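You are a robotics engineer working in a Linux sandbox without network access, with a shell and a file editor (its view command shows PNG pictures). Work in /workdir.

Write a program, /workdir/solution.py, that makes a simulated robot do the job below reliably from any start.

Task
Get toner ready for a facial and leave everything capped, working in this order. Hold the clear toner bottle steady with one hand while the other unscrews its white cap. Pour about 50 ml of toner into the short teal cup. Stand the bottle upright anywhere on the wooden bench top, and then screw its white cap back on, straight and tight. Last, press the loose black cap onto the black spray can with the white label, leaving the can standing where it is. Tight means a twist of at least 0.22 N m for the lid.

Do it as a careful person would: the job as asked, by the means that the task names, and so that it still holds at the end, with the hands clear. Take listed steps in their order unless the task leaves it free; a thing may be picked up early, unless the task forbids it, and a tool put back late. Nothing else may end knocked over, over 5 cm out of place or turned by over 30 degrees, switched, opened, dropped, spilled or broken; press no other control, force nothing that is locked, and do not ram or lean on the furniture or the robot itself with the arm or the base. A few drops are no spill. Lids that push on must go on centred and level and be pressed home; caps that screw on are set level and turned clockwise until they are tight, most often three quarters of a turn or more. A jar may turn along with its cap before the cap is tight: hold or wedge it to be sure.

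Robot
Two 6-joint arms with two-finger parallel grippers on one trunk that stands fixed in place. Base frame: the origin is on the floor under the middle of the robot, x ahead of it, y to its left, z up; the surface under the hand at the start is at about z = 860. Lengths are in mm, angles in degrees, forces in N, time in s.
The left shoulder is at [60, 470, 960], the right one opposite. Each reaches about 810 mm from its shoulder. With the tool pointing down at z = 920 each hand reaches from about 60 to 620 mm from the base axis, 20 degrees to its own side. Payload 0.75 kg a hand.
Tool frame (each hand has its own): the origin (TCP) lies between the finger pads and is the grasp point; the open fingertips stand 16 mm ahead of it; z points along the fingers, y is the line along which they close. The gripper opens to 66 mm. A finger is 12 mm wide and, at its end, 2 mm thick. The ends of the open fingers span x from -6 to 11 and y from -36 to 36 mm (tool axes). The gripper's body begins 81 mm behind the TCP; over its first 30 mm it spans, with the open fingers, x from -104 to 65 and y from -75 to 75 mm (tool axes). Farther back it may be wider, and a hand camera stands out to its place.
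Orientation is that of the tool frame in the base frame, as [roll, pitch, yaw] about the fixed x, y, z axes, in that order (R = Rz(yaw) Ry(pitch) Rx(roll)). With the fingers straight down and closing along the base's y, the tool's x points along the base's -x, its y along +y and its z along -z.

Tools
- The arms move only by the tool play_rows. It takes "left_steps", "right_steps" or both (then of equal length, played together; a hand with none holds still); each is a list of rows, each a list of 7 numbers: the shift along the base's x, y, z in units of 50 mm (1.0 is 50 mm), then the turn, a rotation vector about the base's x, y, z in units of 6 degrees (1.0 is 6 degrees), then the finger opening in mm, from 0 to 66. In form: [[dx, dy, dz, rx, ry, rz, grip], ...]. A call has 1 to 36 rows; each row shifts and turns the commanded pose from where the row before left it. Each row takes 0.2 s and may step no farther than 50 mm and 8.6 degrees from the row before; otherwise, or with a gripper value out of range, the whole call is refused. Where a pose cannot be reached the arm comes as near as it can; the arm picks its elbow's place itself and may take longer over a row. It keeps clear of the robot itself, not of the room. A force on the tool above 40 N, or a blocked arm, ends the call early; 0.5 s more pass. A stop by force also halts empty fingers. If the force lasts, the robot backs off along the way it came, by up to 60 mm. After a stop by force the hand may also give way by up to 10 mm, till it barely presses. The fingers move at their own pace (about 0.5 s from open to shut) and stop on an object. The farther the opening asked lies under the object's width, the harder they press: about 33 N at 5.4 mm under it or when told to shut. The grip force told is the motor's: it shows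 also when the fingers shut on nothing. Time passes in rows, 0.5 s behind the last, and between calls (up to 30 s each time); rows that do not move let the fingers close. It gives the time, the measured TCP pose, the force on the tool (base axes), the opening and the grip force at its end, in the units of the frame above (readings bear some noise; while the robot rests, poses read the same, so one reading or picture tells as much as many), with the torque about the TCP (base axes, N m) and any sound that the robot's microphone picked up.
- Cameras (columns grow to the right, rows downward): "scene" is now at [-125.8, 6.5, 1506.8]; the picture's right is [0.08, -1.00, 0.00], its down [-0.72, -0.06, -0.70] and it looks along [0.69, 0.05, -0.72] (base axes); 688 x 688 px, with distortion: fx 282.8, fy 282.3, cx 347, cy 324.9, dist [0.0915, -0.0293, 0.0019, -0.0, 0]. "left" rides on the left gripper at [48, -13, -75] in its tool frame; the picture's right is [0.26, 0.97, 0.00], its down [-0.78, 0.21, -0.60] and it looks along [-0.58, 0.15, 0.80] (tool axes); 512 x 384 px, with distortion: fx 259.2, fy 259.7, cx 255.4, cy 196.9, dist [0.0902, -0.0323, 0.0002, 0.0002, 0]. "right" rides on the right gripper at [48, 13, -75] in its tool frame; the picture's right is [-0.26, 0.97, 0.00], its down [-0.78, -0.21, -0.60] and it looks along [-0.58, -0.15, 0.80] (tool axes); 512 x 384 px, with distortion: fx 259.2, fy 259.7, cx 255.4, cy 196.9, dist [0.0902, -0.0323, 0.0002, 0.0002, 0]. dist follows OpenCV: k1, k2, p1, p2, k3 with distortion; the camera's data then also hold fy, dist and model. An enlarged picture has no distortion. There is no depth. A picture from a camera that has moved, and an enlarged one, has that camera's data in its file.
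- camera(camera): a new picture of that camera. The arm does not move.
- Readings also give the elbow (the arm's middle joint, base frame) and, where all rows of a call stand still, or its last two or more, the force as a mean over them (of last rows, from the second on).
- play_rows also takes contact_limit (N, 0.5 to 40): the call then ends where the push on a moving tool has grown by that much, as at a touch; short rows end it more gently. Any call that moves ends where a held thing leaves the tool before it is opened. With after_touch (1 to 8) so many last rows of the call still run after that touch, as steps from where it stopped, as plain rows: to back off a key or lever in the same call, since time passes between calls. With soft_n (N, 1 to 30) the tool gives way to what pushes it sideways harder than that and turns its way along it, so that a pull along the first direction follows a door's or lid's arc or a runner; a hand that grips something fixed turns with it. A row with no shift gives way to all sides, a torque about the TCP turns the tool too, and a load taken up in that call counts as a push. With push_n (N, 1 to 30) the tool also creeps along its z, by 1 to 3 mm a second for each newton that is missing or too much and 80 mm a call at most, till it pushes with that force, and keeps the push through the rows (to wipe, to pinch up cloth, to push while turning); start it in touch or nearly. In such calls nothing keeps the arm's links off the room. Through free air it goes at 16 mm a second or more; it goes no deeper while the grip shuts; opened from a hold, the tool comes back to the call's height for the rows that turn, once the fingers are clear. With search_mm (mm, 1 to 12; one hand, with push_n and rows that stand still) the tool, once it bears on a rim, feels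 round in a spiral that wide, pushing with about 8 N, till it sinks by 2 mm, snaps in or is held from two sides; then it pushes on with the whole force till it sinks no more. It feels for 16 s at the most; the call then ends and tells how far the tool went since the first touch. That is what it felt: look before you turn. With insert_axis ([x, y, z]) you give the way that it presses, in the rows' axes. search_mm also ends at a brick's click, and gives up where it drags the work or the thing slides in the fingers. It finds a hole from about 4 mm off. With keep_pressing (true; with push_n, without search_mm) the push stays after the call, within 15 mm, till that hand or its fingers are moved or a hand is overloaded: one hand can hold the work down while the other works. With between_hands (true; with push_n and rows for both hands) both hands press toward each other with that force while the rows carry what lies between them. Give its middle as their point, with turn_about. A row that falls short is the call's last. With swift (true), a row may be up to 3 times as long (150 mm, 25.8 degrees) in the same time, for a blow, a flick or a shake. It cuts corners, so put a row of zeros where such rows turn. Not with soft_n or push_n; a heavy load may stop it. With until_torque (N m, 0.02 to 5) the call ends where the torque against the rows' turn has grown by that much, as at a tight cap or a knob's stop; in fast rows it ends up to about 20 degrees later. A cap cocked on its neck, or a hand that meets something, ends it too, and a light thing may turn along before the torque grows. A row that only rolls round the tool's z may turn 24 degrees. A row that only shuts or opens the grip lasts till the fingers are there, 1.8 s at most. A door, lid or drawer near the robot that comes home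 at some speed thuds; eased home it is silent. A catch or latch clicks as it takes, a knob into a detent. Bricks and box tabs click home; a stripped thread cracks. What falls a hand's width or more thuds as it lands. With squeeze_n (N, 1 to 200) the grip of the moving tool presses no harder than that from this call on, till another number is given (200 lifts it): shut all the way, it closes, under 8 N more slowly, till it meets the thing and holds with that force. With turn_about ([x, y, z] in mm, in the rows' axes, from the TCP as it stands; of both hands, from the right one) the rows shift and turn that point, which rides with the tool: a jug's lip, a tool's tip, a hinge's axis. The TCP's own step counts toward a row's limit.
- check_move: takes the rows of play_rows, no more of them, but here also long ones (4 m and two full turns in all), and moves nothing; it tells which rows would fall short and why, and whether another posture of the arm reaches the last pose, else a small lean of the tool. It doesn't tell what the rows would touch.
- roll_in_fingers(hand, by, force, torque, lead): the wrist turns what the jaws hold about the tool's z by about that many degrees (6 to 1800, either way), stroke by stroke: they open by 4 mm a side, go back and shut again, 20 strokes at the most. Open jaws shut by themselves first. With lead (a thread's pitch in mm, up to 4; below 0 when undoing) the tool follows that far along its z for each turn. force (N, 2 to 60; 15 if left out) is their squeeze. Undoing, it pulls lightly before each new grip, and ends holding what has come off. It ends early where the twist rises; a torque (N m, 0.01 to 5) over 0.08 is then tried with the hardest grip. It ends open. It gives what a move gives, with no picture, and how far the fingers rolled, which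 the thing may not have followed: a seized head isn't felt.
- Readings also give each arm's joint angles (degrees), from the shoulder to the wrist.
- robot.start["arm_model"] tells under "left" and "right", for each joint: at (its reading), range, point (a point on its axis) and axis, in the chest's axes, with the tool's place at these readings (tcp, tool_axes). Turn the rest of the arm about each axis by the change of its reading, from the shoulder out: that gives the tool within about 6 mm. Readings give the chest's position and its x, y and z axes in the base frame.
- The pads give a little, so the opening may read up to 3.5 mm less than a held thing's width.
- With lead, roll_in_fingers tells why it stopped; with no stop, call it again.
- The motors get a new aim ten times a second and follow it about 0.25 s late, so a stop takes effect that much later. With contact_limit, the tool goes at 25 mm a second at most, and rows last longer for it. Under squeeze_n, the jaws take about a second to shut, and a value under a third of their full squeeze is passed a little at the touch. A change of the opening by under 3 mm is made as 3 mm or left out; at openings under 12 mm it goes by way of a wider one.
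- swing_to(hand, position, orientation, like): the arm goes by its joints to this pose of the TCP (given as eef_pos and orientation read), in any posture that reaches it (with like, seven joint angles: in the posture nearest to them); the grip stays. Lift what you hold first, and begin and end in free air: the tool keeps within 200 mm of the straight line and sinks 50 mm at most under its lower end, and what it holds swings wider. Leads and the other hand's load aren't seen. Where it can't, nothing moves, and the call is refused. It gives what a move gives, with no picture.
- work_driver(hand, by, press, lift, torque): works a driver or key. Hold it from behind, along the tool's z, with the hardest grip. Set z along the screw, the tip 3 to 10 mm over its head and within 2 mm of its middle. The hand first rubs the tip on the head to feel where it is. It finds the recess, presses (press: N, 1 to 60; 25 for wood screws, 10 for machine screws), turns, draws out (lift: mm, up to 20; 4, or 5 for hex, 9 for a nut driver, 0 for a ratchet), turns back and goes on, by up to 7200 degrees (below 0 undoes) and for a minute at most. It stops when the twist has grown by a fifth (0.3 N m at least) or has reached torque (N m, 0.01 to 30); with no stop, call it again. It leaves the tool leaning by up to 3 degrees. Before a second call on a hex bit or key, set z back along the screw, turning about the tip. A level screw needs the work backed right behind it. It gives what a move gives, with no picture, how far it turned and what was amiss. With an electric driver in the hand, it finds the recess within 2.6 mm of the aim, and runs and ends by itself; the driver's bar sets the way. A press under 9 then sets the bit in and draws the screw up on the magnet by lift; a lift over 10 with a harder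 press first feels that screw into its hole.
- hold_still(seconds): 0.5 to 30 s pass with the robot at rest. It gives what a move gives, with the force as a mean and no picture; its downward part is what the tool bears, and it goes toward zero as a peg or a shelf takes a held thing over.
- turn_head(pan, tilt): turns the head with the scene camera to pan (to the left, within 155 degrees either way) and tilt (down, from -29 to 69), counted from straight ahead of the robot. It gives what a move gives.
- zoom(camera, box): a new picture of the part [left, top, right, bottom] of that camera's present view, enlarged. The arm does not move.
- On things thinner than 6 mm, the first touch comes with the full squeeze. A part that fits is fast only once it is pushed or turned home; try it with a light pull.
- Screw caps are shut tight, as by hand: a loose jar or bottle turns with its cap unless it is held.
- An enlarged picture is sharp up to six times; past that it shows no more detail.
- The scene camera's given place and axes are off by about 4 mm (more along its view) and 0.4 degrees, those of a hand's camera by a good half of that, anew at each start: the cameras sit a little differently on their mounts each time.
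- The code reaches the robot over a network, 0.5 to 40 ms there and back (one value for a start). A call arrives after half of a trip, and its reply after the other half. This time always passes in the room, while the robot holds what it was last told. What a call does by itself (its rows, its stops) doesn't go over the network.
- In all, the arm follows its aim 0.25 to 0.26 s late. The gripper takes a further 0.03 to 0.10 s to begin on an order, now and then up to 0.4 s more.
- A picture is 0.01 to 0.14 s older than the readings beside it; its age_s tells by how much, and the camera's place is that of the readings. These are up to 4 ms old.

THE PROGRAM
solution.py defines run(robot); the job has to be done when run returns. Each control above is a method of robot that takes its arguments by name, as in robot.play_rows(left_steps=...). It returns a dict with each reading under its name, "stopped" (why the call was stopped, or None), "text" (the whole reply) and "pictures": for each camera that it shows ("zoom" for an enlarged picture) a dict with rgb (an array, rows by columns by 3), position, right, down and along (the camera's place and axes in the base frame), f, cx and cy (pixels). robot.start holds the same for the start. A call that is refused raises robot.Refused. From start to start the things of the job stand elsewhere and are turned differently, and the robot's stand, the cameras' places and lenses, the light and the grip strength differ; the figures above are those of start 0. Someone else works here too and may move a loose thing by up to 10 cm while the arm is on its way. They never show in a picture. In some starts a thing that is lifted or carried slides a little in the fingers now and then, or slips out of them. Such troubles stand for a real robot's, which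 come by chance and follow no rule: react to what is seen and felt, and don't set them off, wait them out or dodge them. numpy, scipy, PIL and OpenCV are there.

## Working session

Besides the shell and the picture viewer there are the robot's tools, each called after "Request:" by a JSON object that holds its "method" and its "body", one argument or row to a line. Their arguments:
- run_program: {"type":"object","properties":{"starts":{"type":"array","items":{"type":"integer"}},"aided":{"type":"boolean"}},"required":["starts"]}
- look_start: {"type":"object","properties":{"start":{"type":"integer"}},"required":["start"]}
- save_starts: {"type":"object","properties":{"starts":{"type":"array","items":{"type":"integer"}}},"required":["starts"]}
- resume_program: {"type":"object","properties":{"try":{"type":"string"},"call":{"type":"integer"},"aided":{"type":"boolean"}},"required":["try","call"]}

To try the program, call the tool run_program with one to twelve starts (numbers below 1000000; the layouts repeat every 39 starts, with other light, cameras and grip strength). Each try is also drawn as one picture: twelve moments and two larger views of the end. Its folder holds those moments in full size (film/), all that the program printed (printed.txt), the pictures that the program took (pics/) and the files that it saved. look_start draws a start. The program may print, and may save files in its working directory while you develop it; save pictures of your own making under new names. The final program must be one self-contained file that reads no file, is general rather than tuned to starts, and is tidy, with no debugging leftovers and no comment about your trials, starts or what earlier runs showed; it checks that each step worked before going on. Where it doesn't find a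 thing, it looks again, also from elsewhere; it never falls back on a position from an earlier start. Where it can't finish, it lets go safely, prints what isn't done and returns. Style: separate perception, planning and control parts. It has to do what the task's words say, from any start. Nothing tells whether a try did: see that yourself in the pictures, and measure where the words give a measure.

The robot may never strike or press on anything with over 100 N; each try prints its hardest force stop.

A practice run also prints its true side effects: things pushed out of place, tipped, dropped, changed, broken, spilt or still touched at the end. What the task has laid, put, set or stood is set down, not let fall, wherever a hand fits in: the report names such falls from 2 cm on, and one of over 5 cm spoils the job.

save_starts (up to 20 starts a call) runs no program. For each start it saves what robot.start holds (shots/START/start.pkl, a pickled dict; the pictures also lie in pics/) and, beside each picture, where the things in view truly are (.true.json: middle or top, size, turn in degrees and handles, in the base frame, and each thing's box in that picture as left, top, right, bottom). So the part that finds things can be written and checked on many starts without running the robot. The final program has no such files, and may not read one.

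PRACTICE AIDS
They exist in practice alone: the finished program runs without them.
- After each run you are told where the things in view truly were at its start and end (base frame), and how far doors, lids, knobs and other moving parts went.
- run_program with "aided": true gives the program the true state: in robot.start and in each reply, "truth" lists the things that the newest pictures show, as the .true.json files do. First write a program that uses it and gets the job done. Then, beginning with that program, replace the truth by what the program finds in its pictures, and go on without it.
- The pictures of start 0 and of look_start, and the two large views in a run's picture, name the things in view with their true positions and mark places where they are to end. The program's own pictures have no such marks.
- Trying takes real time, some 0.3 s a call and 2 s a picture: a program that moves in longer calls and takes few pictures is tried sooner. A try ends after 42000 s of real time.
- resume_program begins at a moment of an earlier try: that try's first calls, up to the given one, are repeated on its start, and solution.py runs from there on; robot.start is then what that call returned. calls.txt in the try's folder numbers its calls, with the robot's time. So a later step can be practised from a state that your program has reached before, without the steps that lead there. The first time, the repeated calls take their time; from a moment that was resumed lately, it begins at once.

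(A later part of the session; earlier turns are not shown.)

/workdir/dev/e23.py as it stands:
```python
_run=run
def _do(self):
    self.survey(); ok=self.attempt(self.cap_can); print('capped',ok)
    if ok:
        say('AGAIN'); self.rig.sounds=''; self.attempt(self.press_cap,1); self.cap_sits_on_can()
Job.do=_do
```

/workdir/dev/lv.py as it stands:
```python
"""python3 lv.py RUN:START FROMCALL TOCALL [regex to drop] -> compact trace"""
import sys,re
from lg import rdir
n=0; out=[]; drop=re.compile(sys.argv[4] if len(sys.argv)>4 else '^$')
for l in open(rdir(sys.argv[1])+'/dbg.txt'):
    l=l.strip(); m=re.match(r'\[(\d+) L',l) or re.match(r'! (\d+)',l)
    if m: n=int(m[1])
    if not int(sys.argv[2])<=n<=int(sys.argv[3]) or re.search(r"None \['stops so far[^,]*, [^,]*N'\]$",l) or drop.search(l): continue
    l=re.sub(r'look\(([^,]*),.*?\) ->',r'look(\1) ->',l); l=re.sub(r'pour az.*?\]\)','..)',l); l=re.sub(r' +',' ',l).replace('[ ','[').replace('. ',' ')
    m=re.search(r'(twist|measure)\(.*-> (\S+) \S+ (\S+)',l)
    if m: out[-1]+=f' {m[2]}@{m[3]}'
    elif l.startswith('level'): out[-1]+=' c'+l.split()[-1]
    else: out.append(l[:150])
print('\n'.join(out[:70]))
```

Request:
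{"method": "run_program", "body": {
  "starts": [2,4,6,7,9,12,14,15,17,18],
  "aided": true
}}

```text
start 2: the program ran to its end; ended at 172 s after 144 calls; force stops 1, the hardest at 40 N; side effects: none; picture: runs/032_start2/film.png
truly, at the start (base frame, mm): toner bottle middle [336.0, 114.0, 929.0], turned 137.0 degrees; mixing cup middle [401.0, 425.0, 895.0], turned 139.0 degrees; deodorant can middle [367.0, -35.0, 921.0], turned 56.0 degrees; lid middle [336.0, 114.0, 992.0], turned 137.0 degrees; measuring jug middle [596.0, 173.0, 920.0], turned -80.0 degrees; rinsing beaker middle [610.0, 30.0, 910.0], turned -90.0 degrees; deodorant can cap middle [380.0, -150.0, 884.0], turned -90.0 degrees; cleaning sponge middle [545.0, -680.0, 877.0]; battery middle [650.0, 219.0, 885.0], turned -90.0 degrees; battery middle [650.0, 251.0, 885.0], turned -90.0 degrees; battery middle [650.0, 283.0, 885.0], turned -90.0 degrees; face cloth middle [633.0, -442.0, 863.0], its own corners [[526.0, -345.0, 865.0], [534.0, -542.0, 863.0], [733.0, -535.0, 863.0], [725.0, -338.0, 864.0]], 100% lying open; right bench top drawer middle [438.0, -530.0, 736.0], slid to 0.0 (shut 0.0, open 343.0)
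truly, at the end (base frame, mm): toner bottle middle [336.0, 114.0, 929.0], turned 137.0 degrees; mixing cup middle [401.0, 425.0, 895.0], turned 139.0 degrees; deodorant can middle [367.0, -35.0, 921.0], turned 56.0 degrees; deodorant can cap middle [367.0, -35.0, 975.0], turned -80.0 degrees; lid middle [336.0, 114.0, 992.0], turned 137.0 degrees; rinsing beaker middle [610.0, 30.0, 910.0], turned -90.0 degrees; wax spatula middle [600.0, -115.0, 861.0], turned -94.0 degrees; measuring jug middle [596.0, 173.0, 920.0], turned -80.0 degrees; blush brush middle [639.0, -194.0, 874.0], turned -85.0 degrees; wax pot middle [692.0, -6.0, 898.0], turned -110.0 degrees; powder brush middle [640.0, -276.0, 874.0], turned -85.0 degrees; battery middle [650.0, 219.0, 885.0], turned -90.0 degrees; battery middle [650.0, 251.0, 885.0], turned -90.0 degrees; wax warmer dial middle [785.0, -40.0, 894.0], turned to 0.0 degrees (shut 0.0, open 180.0)
truly, parts that move: right bench top drawer slides from 0 (shut) to 343 (open) mm: 0 at the start, 0 to 0 on the way, 0 at the end; battery tester bay spring contact slides from 0 (shut) to 3 (open) mm: -0 at the start, -0 to -0 on the way, -0 at the end; battery tester switch turns from -7 (shut) to 7 (open) degrees: -7 at the start, -7 to -7 on the way, -7 at the end; electric toothbrush head turns from 0 (shut) to 360 (open) degrees: -0 at the start, -0 to -0 on the way, -0 at the end; electric toothbrush button slides from 0 (shut) to 3 (open) mm: -0 at the start, -0 to -0 on the way, -0 at the end; wax warmer dial turns from 0 (shut) to 180 (open) degrees: 0 at the start, 0 to 0 on the way, 0 at the end
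capped True
press_cap: the right arm stopped: stopped in row 2 (right hand): the force on the tool passed its limit at 40 N (the readings are from after the stop); the commanded pose is now the measured one

start 4: the program ran to its end; ended at 186 s after 156 calls; force stops 1, the hardest at 40 N; side effects: none; picture: runs/032_start4/film.png
truly, at the start (base frame, mm): toner bottle middle [481.0, 150.0, 929.0], turned 31.0 degrees; mixing cup middle [444.0, 264.0, 895.0], turned 173.0 degrees; deodorant can middle [364.0, 12.0, 921.0], turned -154.0 degrees; lid middle [481.0, 150.0, 992.0], turned 31.0 degrees; deodorant can cap middle [380.0, -150.0, 884.0], turned -90.0 degrees; measuring jug middle [596.0, 173.0, 920.0], turned -80.0 degrees; rinsing beaker middle [610.0, 30.0, 910.0], turned -90.0 degrees; wax spatula middle [600.0, -115.0, 861.0], turned -94.0 degrees; battery middle [650.0, 219.0, 885.0], turned -90.0 degrees; battery middle [650.0, 251.0, 885.0], turned -90.0 degrees; battery middle [650.0, 283.0, 885.0], turned -90.0 degrees; battery middle [650.0, 315.0, 885.0], turned -90.0 degrees
truly, at the end (base frame, mm): toner bottle middle [481.0, 150.0, 929.0], turned 31.0 degrees; mixing cup middle [444.0, 264.0, 895.0], turned 173.0 degrees; deodorant can middle [364.0, 12.0, 921.0], turned -154.0 degrees; deodorant can cap middle [364.0, 12.0, 975.0], turned -60.0 degrees; lid middle [481.0, 150.0, 992.0], turned 31.0 degrees; rinsing beaker middle [610.0, 30.0, 910.0], turned -90.0 degrees; measuring jug middle [596.0, 173.0, 920.0], turned -80.0 degrees; wax spatula middle [600.0, -115.0, 861.0], turned -94.0 degrees; wax pot middle [692.0, -6.0, 898.0], turned -110.0 degrees; blush brush middle [639.0, -195.0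, 874.0], turned -85.0 degrees; battery middle [650.0, 219.0, 885.0], turned -90.0 degrees; battery middle [650.0, 251.0, 885.0], turned -90.0 degrees; battery middle [650.0, 283.0, 885.0], turned -90.0 degrees; powder brush middle [640.0, -276.0, 874.0], turned -85.0 degrees; cleaning sponge middle [545.0, -680.0, 877.0]; battery middle [650.0, 315.0, 885.0], turned -90.0 degrees
truly, parts that move: battery tester bay spring contact slides from 0 (shut) to 3 (open) mm: -0 at the start, -0 to -0 on the way, -0 at the end; battery tester switch turns from -7 (shut) to 7 (open) degrees: -7 at the start, -7 to -7 on the way, -7 at the end; electric toothbrush head turns from 0 (shut) to 360 (open) degrees: -0 at the start, -0 to -0 on the way, -0 at the end; electric toothbrush button slides from 0 (shut) to 3 (open) mm: -0 at the start, -0 to -0 on the way, -0 at the end; right bench top drawer slides from 0 (shut) to 343 (open) mm: 0 at the start, 0 to 0 on the way, 0 at the end; wax warmer dial turns from 0 (shut) to 180 (open) degrees: 0 at the start, 0 to 0 on the way, 0 at the end
capped True
press_cap: the left arm stopped: stopped in row 2 (left hand): the force on the tool passed its limit at 40 N (the readings are from after the stop); the commanded pose is now the measured one

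start 6: the program ran to its end; ended at 521 s after 281 calls; force stops 0; side effects: none; picture: runs/032_start6/film.png
truly, at the start (base frame, mm): toner bottle middle [357.0, 171.0, 929.0], turned -11.0 degrees; mixing cup middle [602.0, 412.0, 895.0], turned -20.0 degrees; deodorant can middle [504.0, 82.0, 921.0], turned 71.0 degrees; lid middle [357.0, 171.0, 992.0], turned -11.0 degrees; measuring jug middle [646.0, 223.0, 920.0], turned -80.0 degrees; cleaning sponge middle [595.0, -630.0, 877.0]
truly, at the end (base frame, mm): toner bottle middle [357.0, 171.0, 929.0], turned -11.0 degrees; mixing cup middle [602.0, 412.0, 895.0], turned -20.0 degrees; care bench top top [710.0, 170.0, 860.0], turned -90.0 degrees; deodorant can middle [504.0, 82.0, 921.0], turned 71.0 degrees; lid middle [357.0, 171.0, 992.0], turned -11.0 degrees
truly, parts that move: battery tester switch turns from -7 (shut) to 7 (open) degrees: -7 at the start, -7 to -7 on the way, -7 at the end; battery tester bay spring contact slides from 0 (shut) to 3 (open) mm: -0 at the start, -0 to -0 on the way, -0 at the end; right bench top drawer slides from 0 (shut) to 343 (open) mm: 0 at the start, 0 to 0 on the way, 0 at the end; wax warmer dial turns from 0 (shut) to 180 (open) degrees: 0 at the start, 0 to 0 on the way, 0 at the end
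cap_can: the black cap has not stayed on the can
cap_can: the black cap is not to be found
cap_can: the black cap is not to be found
cap_can: the black cap is not to be found
capped False

start 7: the program ran to its end; ended at 275 s after 237 calls; force stops 4, the hardest at 40 N; side effects: none; picture: runs/032_start7/film.png
truly, at the start (base frame, mm): toner bottle middle [291.0, 43.0, 929.0], turned -124.0 degrees; mixing cup middle [402.0, 399.0, 895.0], turned 74.0 degrees; deodorant can middle [513.0, 18.0, 921.0], turned 14.0 degrees; lid middle [291.0, 43.0, 992.0], turned -124.0 degrees; deodorant can cap middle [380.0, -150.0, 884.0], turned -90.0 degrees; measuring jug middle [596.0, 173.0, 920.0], turned -80.0 degrees; rinsing beaker middle [610.0, 30.0, 910.0], turned -90.0 degrees; wax spatula middle [600.0, -115.0, 861.0], turned -94.0 degrees; battery middle [650.0, 219.0, 885.0], turned -90.0 degrees; battery middle [650.0, 251.0, 885.0], turned -90.0 degrees; battery middle [650.0, 283.0, 885.0], turned -90.0 degrees
truly, at the end (base frame, mm): toner bottle middle [291.0, 43.0, 929.0], turned -124.0 degrees; mixing cup middle [402.0, 399.0, 895.0], turned 74.0 degrees; deodorant can middle [514.0, 18.0, 921.0], turned 14.0 degrees; deodorant can cap middle [507.0, 18.0, 974.0], turned -57.0 degrees; rinsing beaker middle [610.0, 30.0, 910.0], turned -90.0 degrees; measuring jug middle [596.0, 173.0, 920.0], turned -80.0 degrees; lid middle [291.0, 43.0, 992.0], turned -124.0 degrees; wax pot middle [692.0, -6.0, 898.0], turned -110.0 degrees; wax spatula middle [600.0, -115.0, 861.0], turned -94.0 degrees; battery middle [650.0, 219.0, 885.0], turned -90.0 degrees; blush brush middle [639.0, -194.0, 874.0], turned -85.0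 degrees; wax warmer dial middle [785.0, -40.0, 894.0], turned to 0.0 degrees (shut 0.0, open 180.0); battery middle [650.0, 283.0, 885.0], turned -90.0 degrees; powder brush middle [640.0, -276.0, 874.0], turned -85.0 degrees; battery middle [650.0, 315.0, 885.0], turned -90.0 degrees; wax warmer middle [874.0, -40.0, 907.0], turned -90.0 degrees
truly, parts that move: battery tester bay spring contact slides from 0 (shut) to 3 (open) mm: -0 at the start, -0 to -0 on the way, -0 at the end; battery tester switch turns from -7 (shut) to 7 (open) degrees: -7 at the start, -7 to -7 on the way, -7 at the end; electric toothbrush button slides from 0 (shut) to 3 (open) mm: -0 at the start, -0 to -0 on the way, -0 at the end; right bench top drawer slides from 0 (shut) to 343 (open) mm: 0 at the start, 0 to 0 on the way, 0 at the end; wax warmer dial turns from 0 (shut) to 180 (open) degrees: 0 at the start, 0 to 0 on the way, 0 at the end; electric toothbrush head turns from 0 (shut) to 360 (open) degrees: -0 at the start, -0 to -0 on the way, -0 at the end
cap_can: the left arm stopped: stopped in row 2 (left hand): the force on the tool passed its limit at 40 N (the readings are from after the stop); the commanded pose is now the measured one
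cap_can: the left arm stopped: stopped in row 2 (left hand): the force on the tool passed its limit at 40 N (the readings are from after the stop); the commanded pose is now the measured one
cap_can: the left arm stopped: stopped in row 2 (left hand): the force on the tool passed its limit at 40 N (the readings are from after the stop); the commanded pose is now the measured one
cap_can: the left arm stopped: stopped in row 2 (left hand): the force on the tool passed its limit at 40 N (the readings are from after the stop); the commanded pose is now the measured one
capped False

start 9: the program ran to its end; ended at 186 s after 163 calls; force stops 1, the hardest at 42 N; side effects: none; picture: runs/032_start9/film.png
truly, at the start (base frame, mm): toner bottle middle [401.0, 0.0, 929.0], turned -28.0 degrees; mixing cup middle [604.0, 396.0, 895.0], turned -127.0 degrees; deodorant can middle [361.0, -169.0, 921.0], turned -41.0 degrees; lid middle [401.0, 0.0, 992.0], turned -28.0 degrees; deodorant can cap middle [430.0, -150.0, 884.0], turned -90.0 degrees
truly, at the end (base frame, mm): toner bottle middle [401.0, 0.0, 929.0], turned -28.0 degrees; mixing cup middle [604.0, 396.0, 895.0], turned -127.0 degrees; care bench top top [710.0, 120.0, 860.0], turned -90.0 degrees; deodorant can middle [357.0, -168.0, 921.0], turned -40.0 degrees; deodorant can cap middle [357.0, -168.0, 975.0], turned 150.0 degrees; lid middle [401.0, 0.0, 992.0], turned -28.0 degrees; wax spatula middle [650.0, -115.0, 861.0], turned -94.0 degrees; blush brush middle [689.0, -195.0, 874.0], turned -85.0 degrees; powder brush middle [690.0, -276.0, 874.0], turned -85.0 degrees; rinsing beaker middle [660.0, 30.0, 910.0], turned -90.0 degrees; wax pot middle [742.0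, -6.0, 898.0], turned -110.0 degrees
truly, parts that move: battery tester bay spring contact slides from 0 (shut) to 3 (open) mm: -0 at the start, -0 to -0 on the way, -0 at the end; battery tester switch turns from -7 (shut) to 7 (open) degrees: -7 at the start, -7 to -7 on the way, -7 at the end; right bench top drawer slides from 0 (shut) to 343 (open) mm: 0 at the start, 0 to 0 on the way, 0 at the end; wax warmer dial turns from 0 (shut) to 180 (open) degrees: 0 at the start, 0 to 0 on the way, 0 at the end
capped True
press_cap: the right arm stopped: stopped in row 1 (right hand): the force on the tool passed its limit at 42 N (the readings are from after the stop); the commanded pose is now the measured one

start 12: the program ran to its end; ended at 258 s after 245 calls; force stops 3, the hardest at 42 N; side effects: none; picture: runs/032_start12/film.png
truly, at the start (base frame, mm): toner bottle middle [324.0, 124.0, 929.0], turned -160.0 degrees; mixing cup middle [351.0, 451.0, 895.0], turned 158.0 degrees; care bench top top [660.0, 220.0, 860.0], turned -90.0 degrees; deodorant can middle [432.0, 161.0, 921.0], turned 161.0 degrees; lid middle [324.0, 124.0, 992.0], turned -160.0 degrees; cleaning sponge middle [545.0, -580.0, 877.0]; measuring jug middle [596.0, 273.0, 920.0], turned -80.0 degrees; right bench top drawer middle [438.0, -430.0, 736.0], slid to 0.0 (shut 0.0, open 343.0); rinsing beaker middle [610.0, 130.0, 910.0], turned -90.0 degrees
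truly, at the end (base frame, mm): toner bottle middle [324.0, 124.0, 929.0], turned -160.0 degrees; mixing cup middle [351.0, 451.0, 895.0], turned 158.0 degrees; deodorant can middle [432.0, 161.0, 921.0], turned 160.0 degrees; deodorant can cap middle [425.0, 159.0, 975.0], turned -62.0 degrees; lid middle [324.0, 124.0, 992.0], turned -160.0 degrees; rinsing beaker middle [610.0, 130.0, 910.0], turned -90.0 degrees; measuring jug middle [596.0, 273.0, 920.0], turned -80.0 degrees; wax spatula middle [600.0, -15.0, 861.0], turned -94.0 degrees; wax pot middle [692.0, 94.0, 898.0], turned -110.0 degrees; battery middle [650.0, 319.0, 885.0], turned -90.0 degrees; battery middle [650.0, 351.0, 885.0], turned -90.0 degrees; battery middle [650.0, 383.0, 885.0], turned -90.0 degrees; blush brush middle [639.0, -94.0, 874.0], turned -85.0 degrees; battery middle [650.0, 415.0, 885.0], turned -90.0 degrees; wax warmer dial middle [785.0, 60.0, 894.0], turned to 0.0 degrees (shut 0.0, open 180.0); cleaning sponge middle [545.0, -580.0, 877.0]
truly, parts that move: right bench top drawer slides from 0 (shut) to 343 (open) mm: 0 at the start, 0 to 0 on the way, 0 at the end; battery tester switch turns from -7 (shut) to 7 (open) degrees: -7 at the start, -7 to -7 on the way, -7 at the end; battery tester bay spring contact slides from 0 (shut) to 3 (open) mm: -0 at the start, -0 to -0 on the way, -0 at the end; wax warmer dial turns from 0 (shut) to 180 (open) degrees: 0 at the start, 0 to 0 on the way, 0 at the end
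cap_can: the left arm stopped: stopped in row 1 (left hand): the force on the tool passed its limit at 42 N (the readings are from after the stop); the commanded pose is now the measured one
cap_can: the left arm stopped: stopped in row 1 (left hand): the force on the tool passed its limit at 40 N (the readings are from after the stop); the commanded pose is now the measured one
cap_can: the black cap has not snapped home
cap_can: the left arm stopped: stopped in row 1 (left hand): the force on the tool passed its limit at 40 N (the readings are from after the stop); the commanded pose is now the measured one
capped False

start 14: the program ran to its end; ended at 286 s after 234 calls; force stops 3, the hardest at 42 N; side effects: none; picture: runs/032_start14/film.png
truly, at the start (base frame, mm): toner bottle middle [470.0, 48.0, 929.0], turned -4.0 degrees; mixing cup middle [512.0, 272.0, 895.0], turned 87.0 degrees; care bench top top [710.0, 170.0, 860.0], turned -90.0 degrees; deodorant can middle [561.0, 27.0, 921.0], turned -51.0 degrees; lid middle [470.0, 48.0, 992.0], turned -4.0 degrees; deodorant can cap middle [430.0, -100.0, 884.0], turned -90.0 degrees; measuring jug middle [646.0, 223.0, 920.0], turned -80.0 degrees
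truly, at the end (base frame, mm): toner bottle middle [470.0, 48.0, 929.0], turned -4.0 degrees; mixing cup middle [512.0, 272.0, 895.0], turned 87.0 degrees; deodorant can middle [561.0, 27.0, 921.0], turned -51.0 degrees; deodorant can cap middle [559.0, 25.0, 974.0], turned -100.0 degrees; lid middle [470.0, 48.0, 992.0], turned -4.0 degrees; rinsing beaker middle [660.0, 80.0, 910.0], turned -90.0 degrees; wax spatula middle [650.0, -65.0, 861.0], turned -94.0 degrees; measuring jug middle [646.0, 223.0, 920.0], turned -80.0 degrees; wax pot middle [742.0, 44.0, 898.0], turned -110.0 degrees; blush brush middle [689.0, -144.0, 874.0], turned -85.0 degrees; wax warmer dial middle [835.0, 10.0, 894.0], turned to 0.0 degrees (shut 0.0, open 180.0); battery middle [700.0, 269.0, 885.0], turned -90.0 degrees; powder brush middle [690.0, -226.0, 874.0], turned -85.0 degrees; battery middle [700.0, 301.0, 885.0], turned -90.0 degrees; battery middle [700.0, 333.0, 885.0], turned -90.0 degrees; battery middle [700.0, 365.0, 885.0], turned -90.0 degrees
truly, parts that move: battery tester switch turns from -7 (shut) to 7 (open) degrees: -7 at the start, -7 to -7 on the way, -7 at the end; battery tester bay spring contact slides from 0 (shut) to 3 (open) mm: -0 at the start, -0 to -0 on the way, -0 at the end; right bench top drawer slides from 0 (shut) to 343 (open) mm: 0 at the start, 0 to 0 on the way, 0 at the end; wax warmer dial turns from 0 (shut) to 180 (open) degrees: 0 at the start, 0 to 0 on the way, 0 at the end; electric toothbrush button slides from 0 (shut) to 3 (open) mm: -0 at the start, -0 to -0 on the way, -0 at the end; brush washer button button slides from 0 (shut) to 3 (open) mm: -0 at the start, -0 to -0 on the way, -0 at the end
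cap_can: the black cap has not snapped home
cap_can: the left arm stopped: stopped in row 2 (left hand): the force on the tool passed its limit at 42 N (the readings are from after the stop); the commanded pose is now the measured one
cap_can: the left arm stopped: stopped in row 2 (left hand): the force on the tool passed its limit at 40 N (the readings are from after the stop); the commanded pose is now the measured one
cap_can: the left arm stopped: stopped in row 2 (left hand): the force on the tool passed its limit at 40 N (the readings are from after the stop); the commanded pose is now the measured one
capped False

start 15: the program ran to its end; ended at 532 s after 282 calls; force stops 0; side effects: deodorant can/cap tipped; picture: runs/032_start15/film.png
truly, at the start (base frame, mm): toner bottle middle [454.0, 210.0, 929.0], turned 23.0 degrees; mixing cup middle [400.0, 380.0, 895.0], turned -168.0 degrees; deodorant can middle [573.0, 31.0, 921.0], turned 136.0 degrees; lid middle [454.0, 210.0, 992.0], turned 23.0 degrees; deodorant can cap middle [430.0, -150.0, 884.0], turned -90.0 degrees; measuring jug middle [646.0, 173.0, 920.0], turned -80.0 degrees
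truly, at the end (base frame, mm): toner bottle middle [454.0, 210.0, 929.0], turned 23.0 degrees; mixing cup middle [400.0, 380.0, 895.0], turned -168.0 degrees; deodorant can middle [573.0, 31.0, 921.0], turned 137.0 degrees; lid middle [454.0, 210.0, 992.0], turned 23.0 degrees
truly, parts that move: battery tester bay spring contact slides from 0 (shut) to 3 (open) mm: -0 at the start, -0 to -0 on the way, -0 at the end; battery tester switch turns from -7 (shut) to 7 (open) degrees: -7 at the start, -7 to -7 on the way, -7 at the end; right bench top drawer slides from 0 (shut) to 343 (open) mm: 0 at the start, 0 to 0 on the way, 0 at the end; wax warmer dial turns from 0 (shut) to 180 (open) degrees: 0 at the start, 0 to 0 on the way, 0 at the end; bench cupboard right door turns from 0 (shut) to 100 (open) degrees: 0 at the start, 0 to 0 on the way, 0 at the end; electric toothbrush button slides from 0 (shut) to 3 (open) mm: -0 at the start, -0 to -0 on the way, -0 at the end
cap_can: the black cap has not stayed on the can
cap_can: the black cap is not to be found
cap_can: the black cap is not to be found
cap_can: the black cap is not to be found
capped False

start 17: the program ran to its end; ended at 261 s after 222 calls; force stops 1, the hardest at 40 N; side effects: none; picture: runs/032_start17/film.png
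truly, at the start (base frame, mm): toner bottle middle [443.0, 89.0, 929.0], turned -88.0 degrees; mixing cup middle [408.0, 331.0, 895.0], turned 157.0 degrees; deodorant can middle [385.0, 8.0, 921.0], turned -37.0 degrees; lid middle [443.0, 89.0, 992.0], turned -88.0 degrees; measuring jug middle [596.0, 223.0, 920.0], turned -80.0 degrees; deodorant can cap middle [380.0, -100.0, 884.0], turned -90.0 degrees; rinsing beaker middle [610.0, 80.0, 910.0], turned -90.0 degrees; cleaning sponge middle [545.0, -630.0, 877.0]; battery middle [650.0, 269.0, 885.0], turned -90.0 degrees; battery middle [650.0, 301.0, 885.0], turned -90.0 degrees; right bench top drawer middle [438.0, -480.0, 736.0], slid to 0.0 (shut 0.0, open 343.0)
truly, at the end (base frame, mm): toner bottle middle [443.0, 89.0, 929.0], turned -88.0 degrees; mixing cup middle [408.0, 331.0, 895.0], turned 157.0 degrees; deodorant can middle [385.0, 8.0, 921.0], turned -38.0 degrees; deodorant can cap middle [385.0, 8.0, 975.0], turned -84.0 degrees; lid middle [443.0, 89.0, 992.0], turned -88.0 degrees; rinsing beaker middle [610.0, 80.0, 910.0], turned -90.0 degrees; wax spatula middle [600.0, -65.0, 861.0], turned -94.0 degrees; measuring jug middle [596.0, 223.0, 920.0], turned -80.0 degrees; blush brush middle [639.0, -144.0, 874.0], turned -85.0 degrees; wax pot middle [692.0, 44.0, 898.0], turned -110.0 degrees; powder brush middle [640.0, -226.0, 874.0], turned -85.0 degrees; cleaning sponge middle [545.0, -630.0, 877.0]; battery middle [650.0, 301.0, 885.0], turned -90.0 degrees
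truly, parts that move: right bench top drawer slides from 0 (shut) to 343 (open) mm: 0 at the start, 0 to 0 on the way, 0 at the end; battery tester switch turns from -7 (shut) to 7 (open) degrees: -7 at the start, -7 to -7 on the way, -7 at the end; battery tester bay spring contact slides from 0 (shut) to 3 (open) mm: -0 at the start, -0 to -0 on the way, -0 at the end; wax warmer dial turns from 0 (shut) to 180 (open) degrees: 0 at the start, 0 to 0 on the way, 0 at the end; electric toothbrush button slides from 0 (shut) to 3 (open) mm: -0 at the start, -0 to -0 on the way, -0 at the end
cap_can: the black cap has not snapped home
cap_can: the black cap has not snapped home
capped True
press_cap: the left arm stopped: stopped in row 2 (left hand): the force on the tool passed its limit at 40 N (the readings are from after the stop); the commanded pose is now the measured one

start 18: the program ran to its end; ended at 272 s after 240 calls; force stops 3, the hardest at 41 N; side effects: none; picture: runs/032_start18/film.png
truly, at the start (base frame, mm): toner bottle middle [446.0, 71.0, 929.0], turned -86.0 degrees; mixing cup middle [368.0, 408.0, 895.0], turned -22.0 degrees; deodorant can middle [370.0, 20.0, 921.0], turned -132.0 degrees; lid middle [446.0, 71.0, 992.0], turned -86.0 degrees; deodorant can cap middle [430.0, -150.0, 884.0], turned -90.0 degrees; measuring jug middle [646.0, 173.0, 920.0], turned -80.0 degrees
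truly, at the end (base frame, mm): toner bottle middle [446.0, 71.0, 929.0], turned -86.0 degrees; mixing cup middle [368.0, 408.0, 895.0], turned -22.0 degrees; deodorant can middle [370.0, 21.0, 921.0], turned -132.0 degrees; deodorant can cap middle [363.0, 22.0, 974.0], turned -74.0 degrees; lid middle [446.0, 71.0, 992.0], turned -86.0 degrees; rinsing beaker middle [660.0, 30.0, 910.0], turned -90.0 degrees; measuring jug middle [646.0, 173.0, 920.0], turned -80.0 degrees; wax spatula middle [650.0, -115.0, 861.0], turned -94.0 degrees; wax pot middle [742.0, -6.0, 898.0], turned -110.0 degrees; blush brush middle [689.0, -194.0, 874.0], turned -85.0 degrees
truly, parts that move: battery tester bay spring contact slides from 0 (shut) to 3 (open) mm: -0 at the start, -0 to -0 on the way, -0 at the end; battery tester switch turns from -7 (shut) to 7 (open) degrees: -7 at the start, -7 to -7 on the way, -7 at the end; right bench top drawer slides from 0 (shut) to 343 (open) mm: 0 at the start, 0 to 0 on the way, 0 at the end; wax warmer dial turns from 0 (shut) to 180 (open) degrees: 0 at the start, 0 to 0 on the way, 0 at the end
cap_can: the black cap has not snapped home
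cap_can: the left arm stopped: stopped in row 2 (left hand): the force on the tool passed its limit at 41 N (the readings are from after the stop); the commanded pose is now the measured one
cap_can: the left arm stopped: stopped in row 2 (left hand): the force on the tool passed its limit at 40 N (the readings are from after the stop); the commanded pose is now the measured one
cap_can: the left arm stopped: stopped in row 1 (left hand): the force on the tool passed its limit at 40 N (the readings are from after the stop); the commanded pose is now the measured one
capped False
```

```bash
cd /workdir/dev
for s in 2 4 6 7 9 12 14 15 17 18; do echo "== $s"; grep -E "take_cap|cap_over_can|check_grip|look_at_part|pressing" ../runs/032_start$s/dbg.txt | grep -v EXC | awk '!s[$2]++' | head -5 | sed -E 's/  */ /g; s/look_at_part.*\) ->/part/; s/ L[0-9]+//' | cut -c1-130; done
```

```text
== 2
 take_cap() -> right q[ 46. -1. 118. -3. 34. -0.] [ 380.6 -149.1 34. ] az45 
 check_grip(right,(scene)) -> False grip[19.9 -0. 30.7] tilt0.4 mid[ 380.3 -148.8 54.1] true[ 380. -148. 55.] 
 cap_over_can(right) -> right q[56. 15. 79. -3. 56. -0.] [368.1 -33. 128. ] az55 
 check_grip(right,(scene,right)) -> True grip[20.4 1.3 31.7] tilt1.2 mid[367.7 -33. 168.4] true[366. -34. 168.] 
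 part [368.1 -34.5 91.2] true[367. -35. 116.] 
== 4
 take_cap() -> right q[ 54. -1. 117. -23. 37. 43.] [ 379.7 -150.1 34. ] az25 
 check_grip(right,(scene)) -> False grip[18. 0. 28.8] tilt0.2 mid[ 379.1 -150.7 51. ] true[ 380. -150. 52.] 
 cap_over_can(right) -> right q[58. 22. 69. -1. 57. 1.] [364.9 12.7 125.4] az58 
 check_grip(right,(scene,right)) -> True grip[17.5 -0.6 29.5] tilt1.4 mid[365.5 10. 163.8] true[365. 11. 164.] 
 part [365.1 12. 91.3] true[364. 12. 116.] 
== 6
 take_cap() -> left q[58. 33. 77. -4. 27. -2.] [436.4 -97.5 34. ] az-56 
 check_grip(left,(scene)) -> False grip[24.1 0. 22.6] tilt0.1 mid[435.9 -97.6 51.7] true[ 430. -101. 52.] 
 cap_over_can(left) -> left q[42. 20. 78. -4. 38. -1.] [509.9 84.1 124.5] az-41 
 check_grip(left,(scene,left)) -> True grip[23.9 -0. 23.2] tilt0.4 mid[509.5 85. 168.8] true[504. 82. 169.] 
== 7
 take_cap() -> right q[ 63. -1. 126. -59. 38. 89.] [ 376.4 -154.4 34. ] az15 
 check_grip(right,(scene)) -> False grip[23.2 -0. 23.8] tilt0.3 mid[ 375.4 -154.5 52.9] true[ 379. -148. 54.] 
 cap_over_can(right) -> right q[47. 34. 55. 1. 47. -4.] [508.5 10. 124.8] az47 
 check_grip(right,(scene,right)) -> True grip[22.3 -3. 28.8] tilt1.1 mid[513.4 10.9 165.4] true[509. 17. 167.] 
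 part [500.1 8.2 91.2] true[507. 16. 115.] 
== 9
 take_cap() -> right q[ 33. 36. 55. 14. 98. -125.] [ 432.4 -153.5 34. ] az-200 
 check_grip(right,(scene)) -> True grip[ 9.6 0.8 32.1] tilt1.9 mid[ 433.5 -155.4 50.5] true[ 431. -152. 52.] 
 cap_over_can(right) -> right q[44. 1. 94. 2. 68. 0.] [ 363.9 -172.7 125. ] az44 
 check_grip(right,(scene,right)) -> True grip[ 8.8 -0.4 30.7] tilt2.9 mid[ 364.2 -172.8 172.2] true[ 361. -170. 172.] 
 part [ 360. -171.2 91.2] true[ 357. -168. 116.] 
== 12
 take_cap() -> left q[58. 27. 77. 0. 48. -1.] [384.7 -51.7 34. ] az-58 
 check_grip(left,(scene)) -> False grip[15.8 0. 29.8] tilt0.3 mid[384.9 -52.1 53.1] true[380. -51. 54.] 
 cap_over_can(left) -> left q[39. 6. 92. 0. 55. -1.] [436.9 159.3 125.2] az-40 
 check_grip(left,(scene,left)) -> True grip[15.9 -0. 30.6] tilt0.5 mid[437.1 158.4 168.9] true[431. 160. 169.] 
 part [429.2 156.1 91.1] true[425. 159. 115.] 
== 14
 take_cap() -> right q[ 30. 9. 126. 104. 31. -119.] [429.5 -96.7 34. ] az65 
 check_grip(right,(scene)) -> True grip[27.8 0. 17.9] tilt0.4 mid[431.4 -97.2 50.8] true[ 431. -100. 52.] 
 cap_over_can(right) -> right q[ 41. 40. 51. 22. 35. -19.] [558.2 30.9 124.6] az55 
 check_grip(right,(scene,right)) -> True grip[27.7 0.5 18.9] tilt1.1 mid[558.1 32.5 169.8] true[559. 28. 171.] 
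 part [557.6 30.1 91.1] true[559. 25. 116.] 
== 15
 take_cap() -> left q[ 68. 40. 73. -65. 28. 76.] [ 428.3 -154.2 34. ] az-39 
 check_grip(left,(scene)) -> False grip[29.5 -0. 18.2] tilt0.3 mid[ 427.8 -153.7 50.5] true[ 430. -150. 52.] 
 cap_over_can(left) -> left q[ 47. 36. 59. -39. 37. 46.] [572.7 25.9 126.1] az-21 
 check_grip(left,(scene,left)) -> True grip[28. 0.7 17. ] tilt0.3 mid[572.3 25.7 174.6] true[573. 30. 174.] 
== 17
 take_cap() -> right q[ 49. 5. 109. -1. 38. -2.] [383.2 -95.1 34. ] az49 
 check_grip(right,(scene)) -> True grip[16.9 0.1 31.7] tilt0.0 mid[384.9 -95.2 51.3] true[ 380. -100. 53.] 
 cap_over_can(right) -> right q[56. 25. 64. -1. 64. -2.] [385.9 11.8 127.4] az56 
 check_grip(right,(scene,right)) -> True grip[17.3 -0.1 30.4] tilt1.1 mid[385. 11.8 164.7] true[381. 7. 165.] 
 part [385.3 13.9 91.3] true[382. 9. 116.] 
== 18
 take_cap() -> right q[ 38. 4. 111. 7. 35. -3.] [ 428.4 -148.2 34. ] az41 
 check_grip(right,(scene)) -> False grip[20. 0. 29.9] tilt0.4 mid[ 429.9 -148.5 54. ] true[ 432. -149. 55.] 
 cap_over_can(right) -> right q[55. 24. 65. 6. 61. -3.] [367. 23.7 127.4] az58 
 check_grip(right,(scene,right)) -> True grip[17.9 0.3 30.9] tilt2.2 mid[367.4 24. 167.9] true[370. 23. 168.] 
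 part [365.4 20.5 91.3] true[368. 19. 116.] 
```

```bash
cd /workdir/dev; python3 lv.py 32:7 60 135 'search' | sed -E 's/ w0.*//' | cut -c1-130 | head -50
```

```text
[70 L30 t87] cap_can()
[70 L30 t87] let_go()
[70 L30 t87] place_cap()
L32 look(spray can) -> [508.6 10.3 -0 ] true[513 18 61.]
L34 look(black cap) -> [376.4 -154.4 -0 ] true[380 -150 24.]
L34 take_cap() -> right q[63 -1 126 -59 38 89.] [376.4 -154.4 34 ] az15
[74 L34 t87] take(black cap,.)
L36 look(black cap) -> [376.4 -154.4 -0 ] true[380 -150 24.]
L36 take_cap() -> right q[63 -1 126 -59 38 89.] [376.4 -154.4 34 ] az15
L38 look(black cap) -> [375.8 -154.9 -0 ] true[380 -150 24.]
L38 close(right,black cap) -> None right [375.5 -154.9 33.3] F[-3.1 -1.8 -0.6] w42.2 ff33.1
[85 L38 t107] lift(right)
L38 check_grip(right,(scene)) -> False grip[23.2 -0 23.8] tilt0.3 mid[375.4 -154.5 52.9] true[379 -148 54.]
L40 look(spray can) -> [508.6 10.3 -0 ] true[513 18 61.]
L40 cap_over_can(right) -> right q[47 34 55 1 47 -4.] [508.5 10 124.8] az47
L42 look(spray can) -> [508.9 10.1 -0 ] true[513 18 61.]
L43 check_grip(right,(scene,right)) -> True grip[22.3 -3 28.8] tilt1.1 mid[513.4 10.9 165.4] true[509 17 167.]
[100 L43 t124] release(right,58)
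[102 L43 t127] let_go()
L44 look(capped can) -> [500.8 9.9 -0 ] true[514 18 61.]
L45 look_at_part(seated cap,[500.8 9.9 91.5],(capped can),.) -> [500.1 8.2 91.2] true[507 16 115.]
[107 L45 t134] press_cap()
L47 look(capped can) -> [501 9.8 -0 ] true[514 18 61.]
L47 pressing() -> left q[45 29 60 0 51 2.] [497 13.9 155.6] az-46
L49 look(capped can) -> [510.3 10.4 -0 ] true[514 18 61.]
L49 pressing() -> left q[45 27 65 0 43 2.] [505.3 15.4 155.1] az-46
L51 look(capped can) -> [510.3 10.3 -0 ] true[514 18 61.]
L51 lean(left,2.50) -> None left [506.2 14.8 154.7] F[-1.4 0.2 7 ]
L51 lean(left,2.50) -> None left [506.5 15.1 154.5] F[-9.2 8 1.6]
L51 lean(left,2.50) -> None left [506.8 15.5 154.3] F[2.8 -2.9 12.5]
L51 lean(left,2.50) -> None left [507 15.6 154 ] F[1.7 -4.7 13.8]
L51 lean(left,2.50) -> None left [506.9 15.6 153.9] F[1 1.7 13 ]
L51 lean(left,2.50) -> None left [507.1 15.6 153.9] F[7 -8.1 20.9]
L51 lean(left,2.50) -> None left [506.9 15.5 153.5] F[-2.7 2 16.9]
L51 lean(left,2.50) -> None left [506.8 15.5 153.6] F[2.9 -2.1 23.1]
L51 lean(left,2.50) -> None left [506.6 15.4 153.6] F[0 0.7 23.6]
L51 lean(left,2.50) -> None left [506.5 15.4 153.6] F[-9.1 8 20.8]
L51 lean(left,2.50) -> None left [506.5 15.5 153.5] F[-0.9 1.9 26.8]
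L51 lean(left,2.50) -> None left [506.5 15.4 153.5] F[-1.3 0.9 30.2]
L51 lean(left,2.50) -> None left [506.5 15.4 153.4] F[3.8 -5.1 34.9]
! 132 play_rows stopped in row 2 (left hand): the force on the tool passed its limit at 40 N (the readings are from after the stop
EXC lean Stopped('the left arm stopped: stopped in row 2 (left hand): the force on the tool passed its limit at 40 N (the readings
EXC press_cap Stopped('the left arm stopped: stopped in row 2 (left hand): the force on the tool passed its limit at 40 N (the rea
EXC cap_can Stopped('the left arm stopped: stopped in row 2 (left hand): the force on the tool passed its limit at 40 N (the readi
[133 L51 t161] let_go()
```

```bash
cd /workdir/dev; ls; wc -l src/*
```

```text
aimlib.py
b.txt
b0.txt
b1.txt
bm.py
bm2.py
cam.py
dv.py
e0.py
e1.py
e10.py
e11.py
e12.py
e13.py
e14.py
e15.py
e16.py
e17.py
e18.py
e19.py
e2.py
e20.py
e21.py
e22.py
e23.py
e3.py
e4.py
e5.py
e6.py
e7.py
e8.py
e9.py
ed.py
finglib.py
first_full_solution.py
hull.npy
lg.py
lib0.py
lv.py
m0.png
m12.png
m24.png
m36.png
mk.sh
mont.py
mv.py
pourlib.py
r26.sh
reg.py
sm.py
src
src_old1
src_run030
st_cal0.pkl
st_can0.pkl
st_half0.pkl
st_held0.pkl
st_off0.pkl
st_oncap0.pkl
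st_over0.pkl
st_tilt0.pkl
sv.py
t1.py
t10.py
t11.py
t12.py
t13.py
t14.py
t15.py
t16.py
t17.py
t18.py
t19.py
t2.py
t20.py
t21.py
t22.py
t23.py
t24.py
t25.py
t26.py
t27.py
t28.py
t29.py
t3.py
t30.py
t31.py
t32.py
t33.py
t34.py
t35.py
t36.py
t37.py
t38.py
t39.py
t4.py
t40.py
t5.py
t6.py
t7.py
t8.py
t9.py
ties0.pkl
truth.py
v.png
v1.png
   295 src/a_geom.py
   196 src/b_bench.py
   201 src/c_shapes.py
   112 src/d_find.py
   171 src/d_world.py
   422 src/e_plan.py
   179 src/f_rig.py
   211 src/g_hands.py
   319 src/h_job.py
    83 src/z_dbg.py
  2189 total
```

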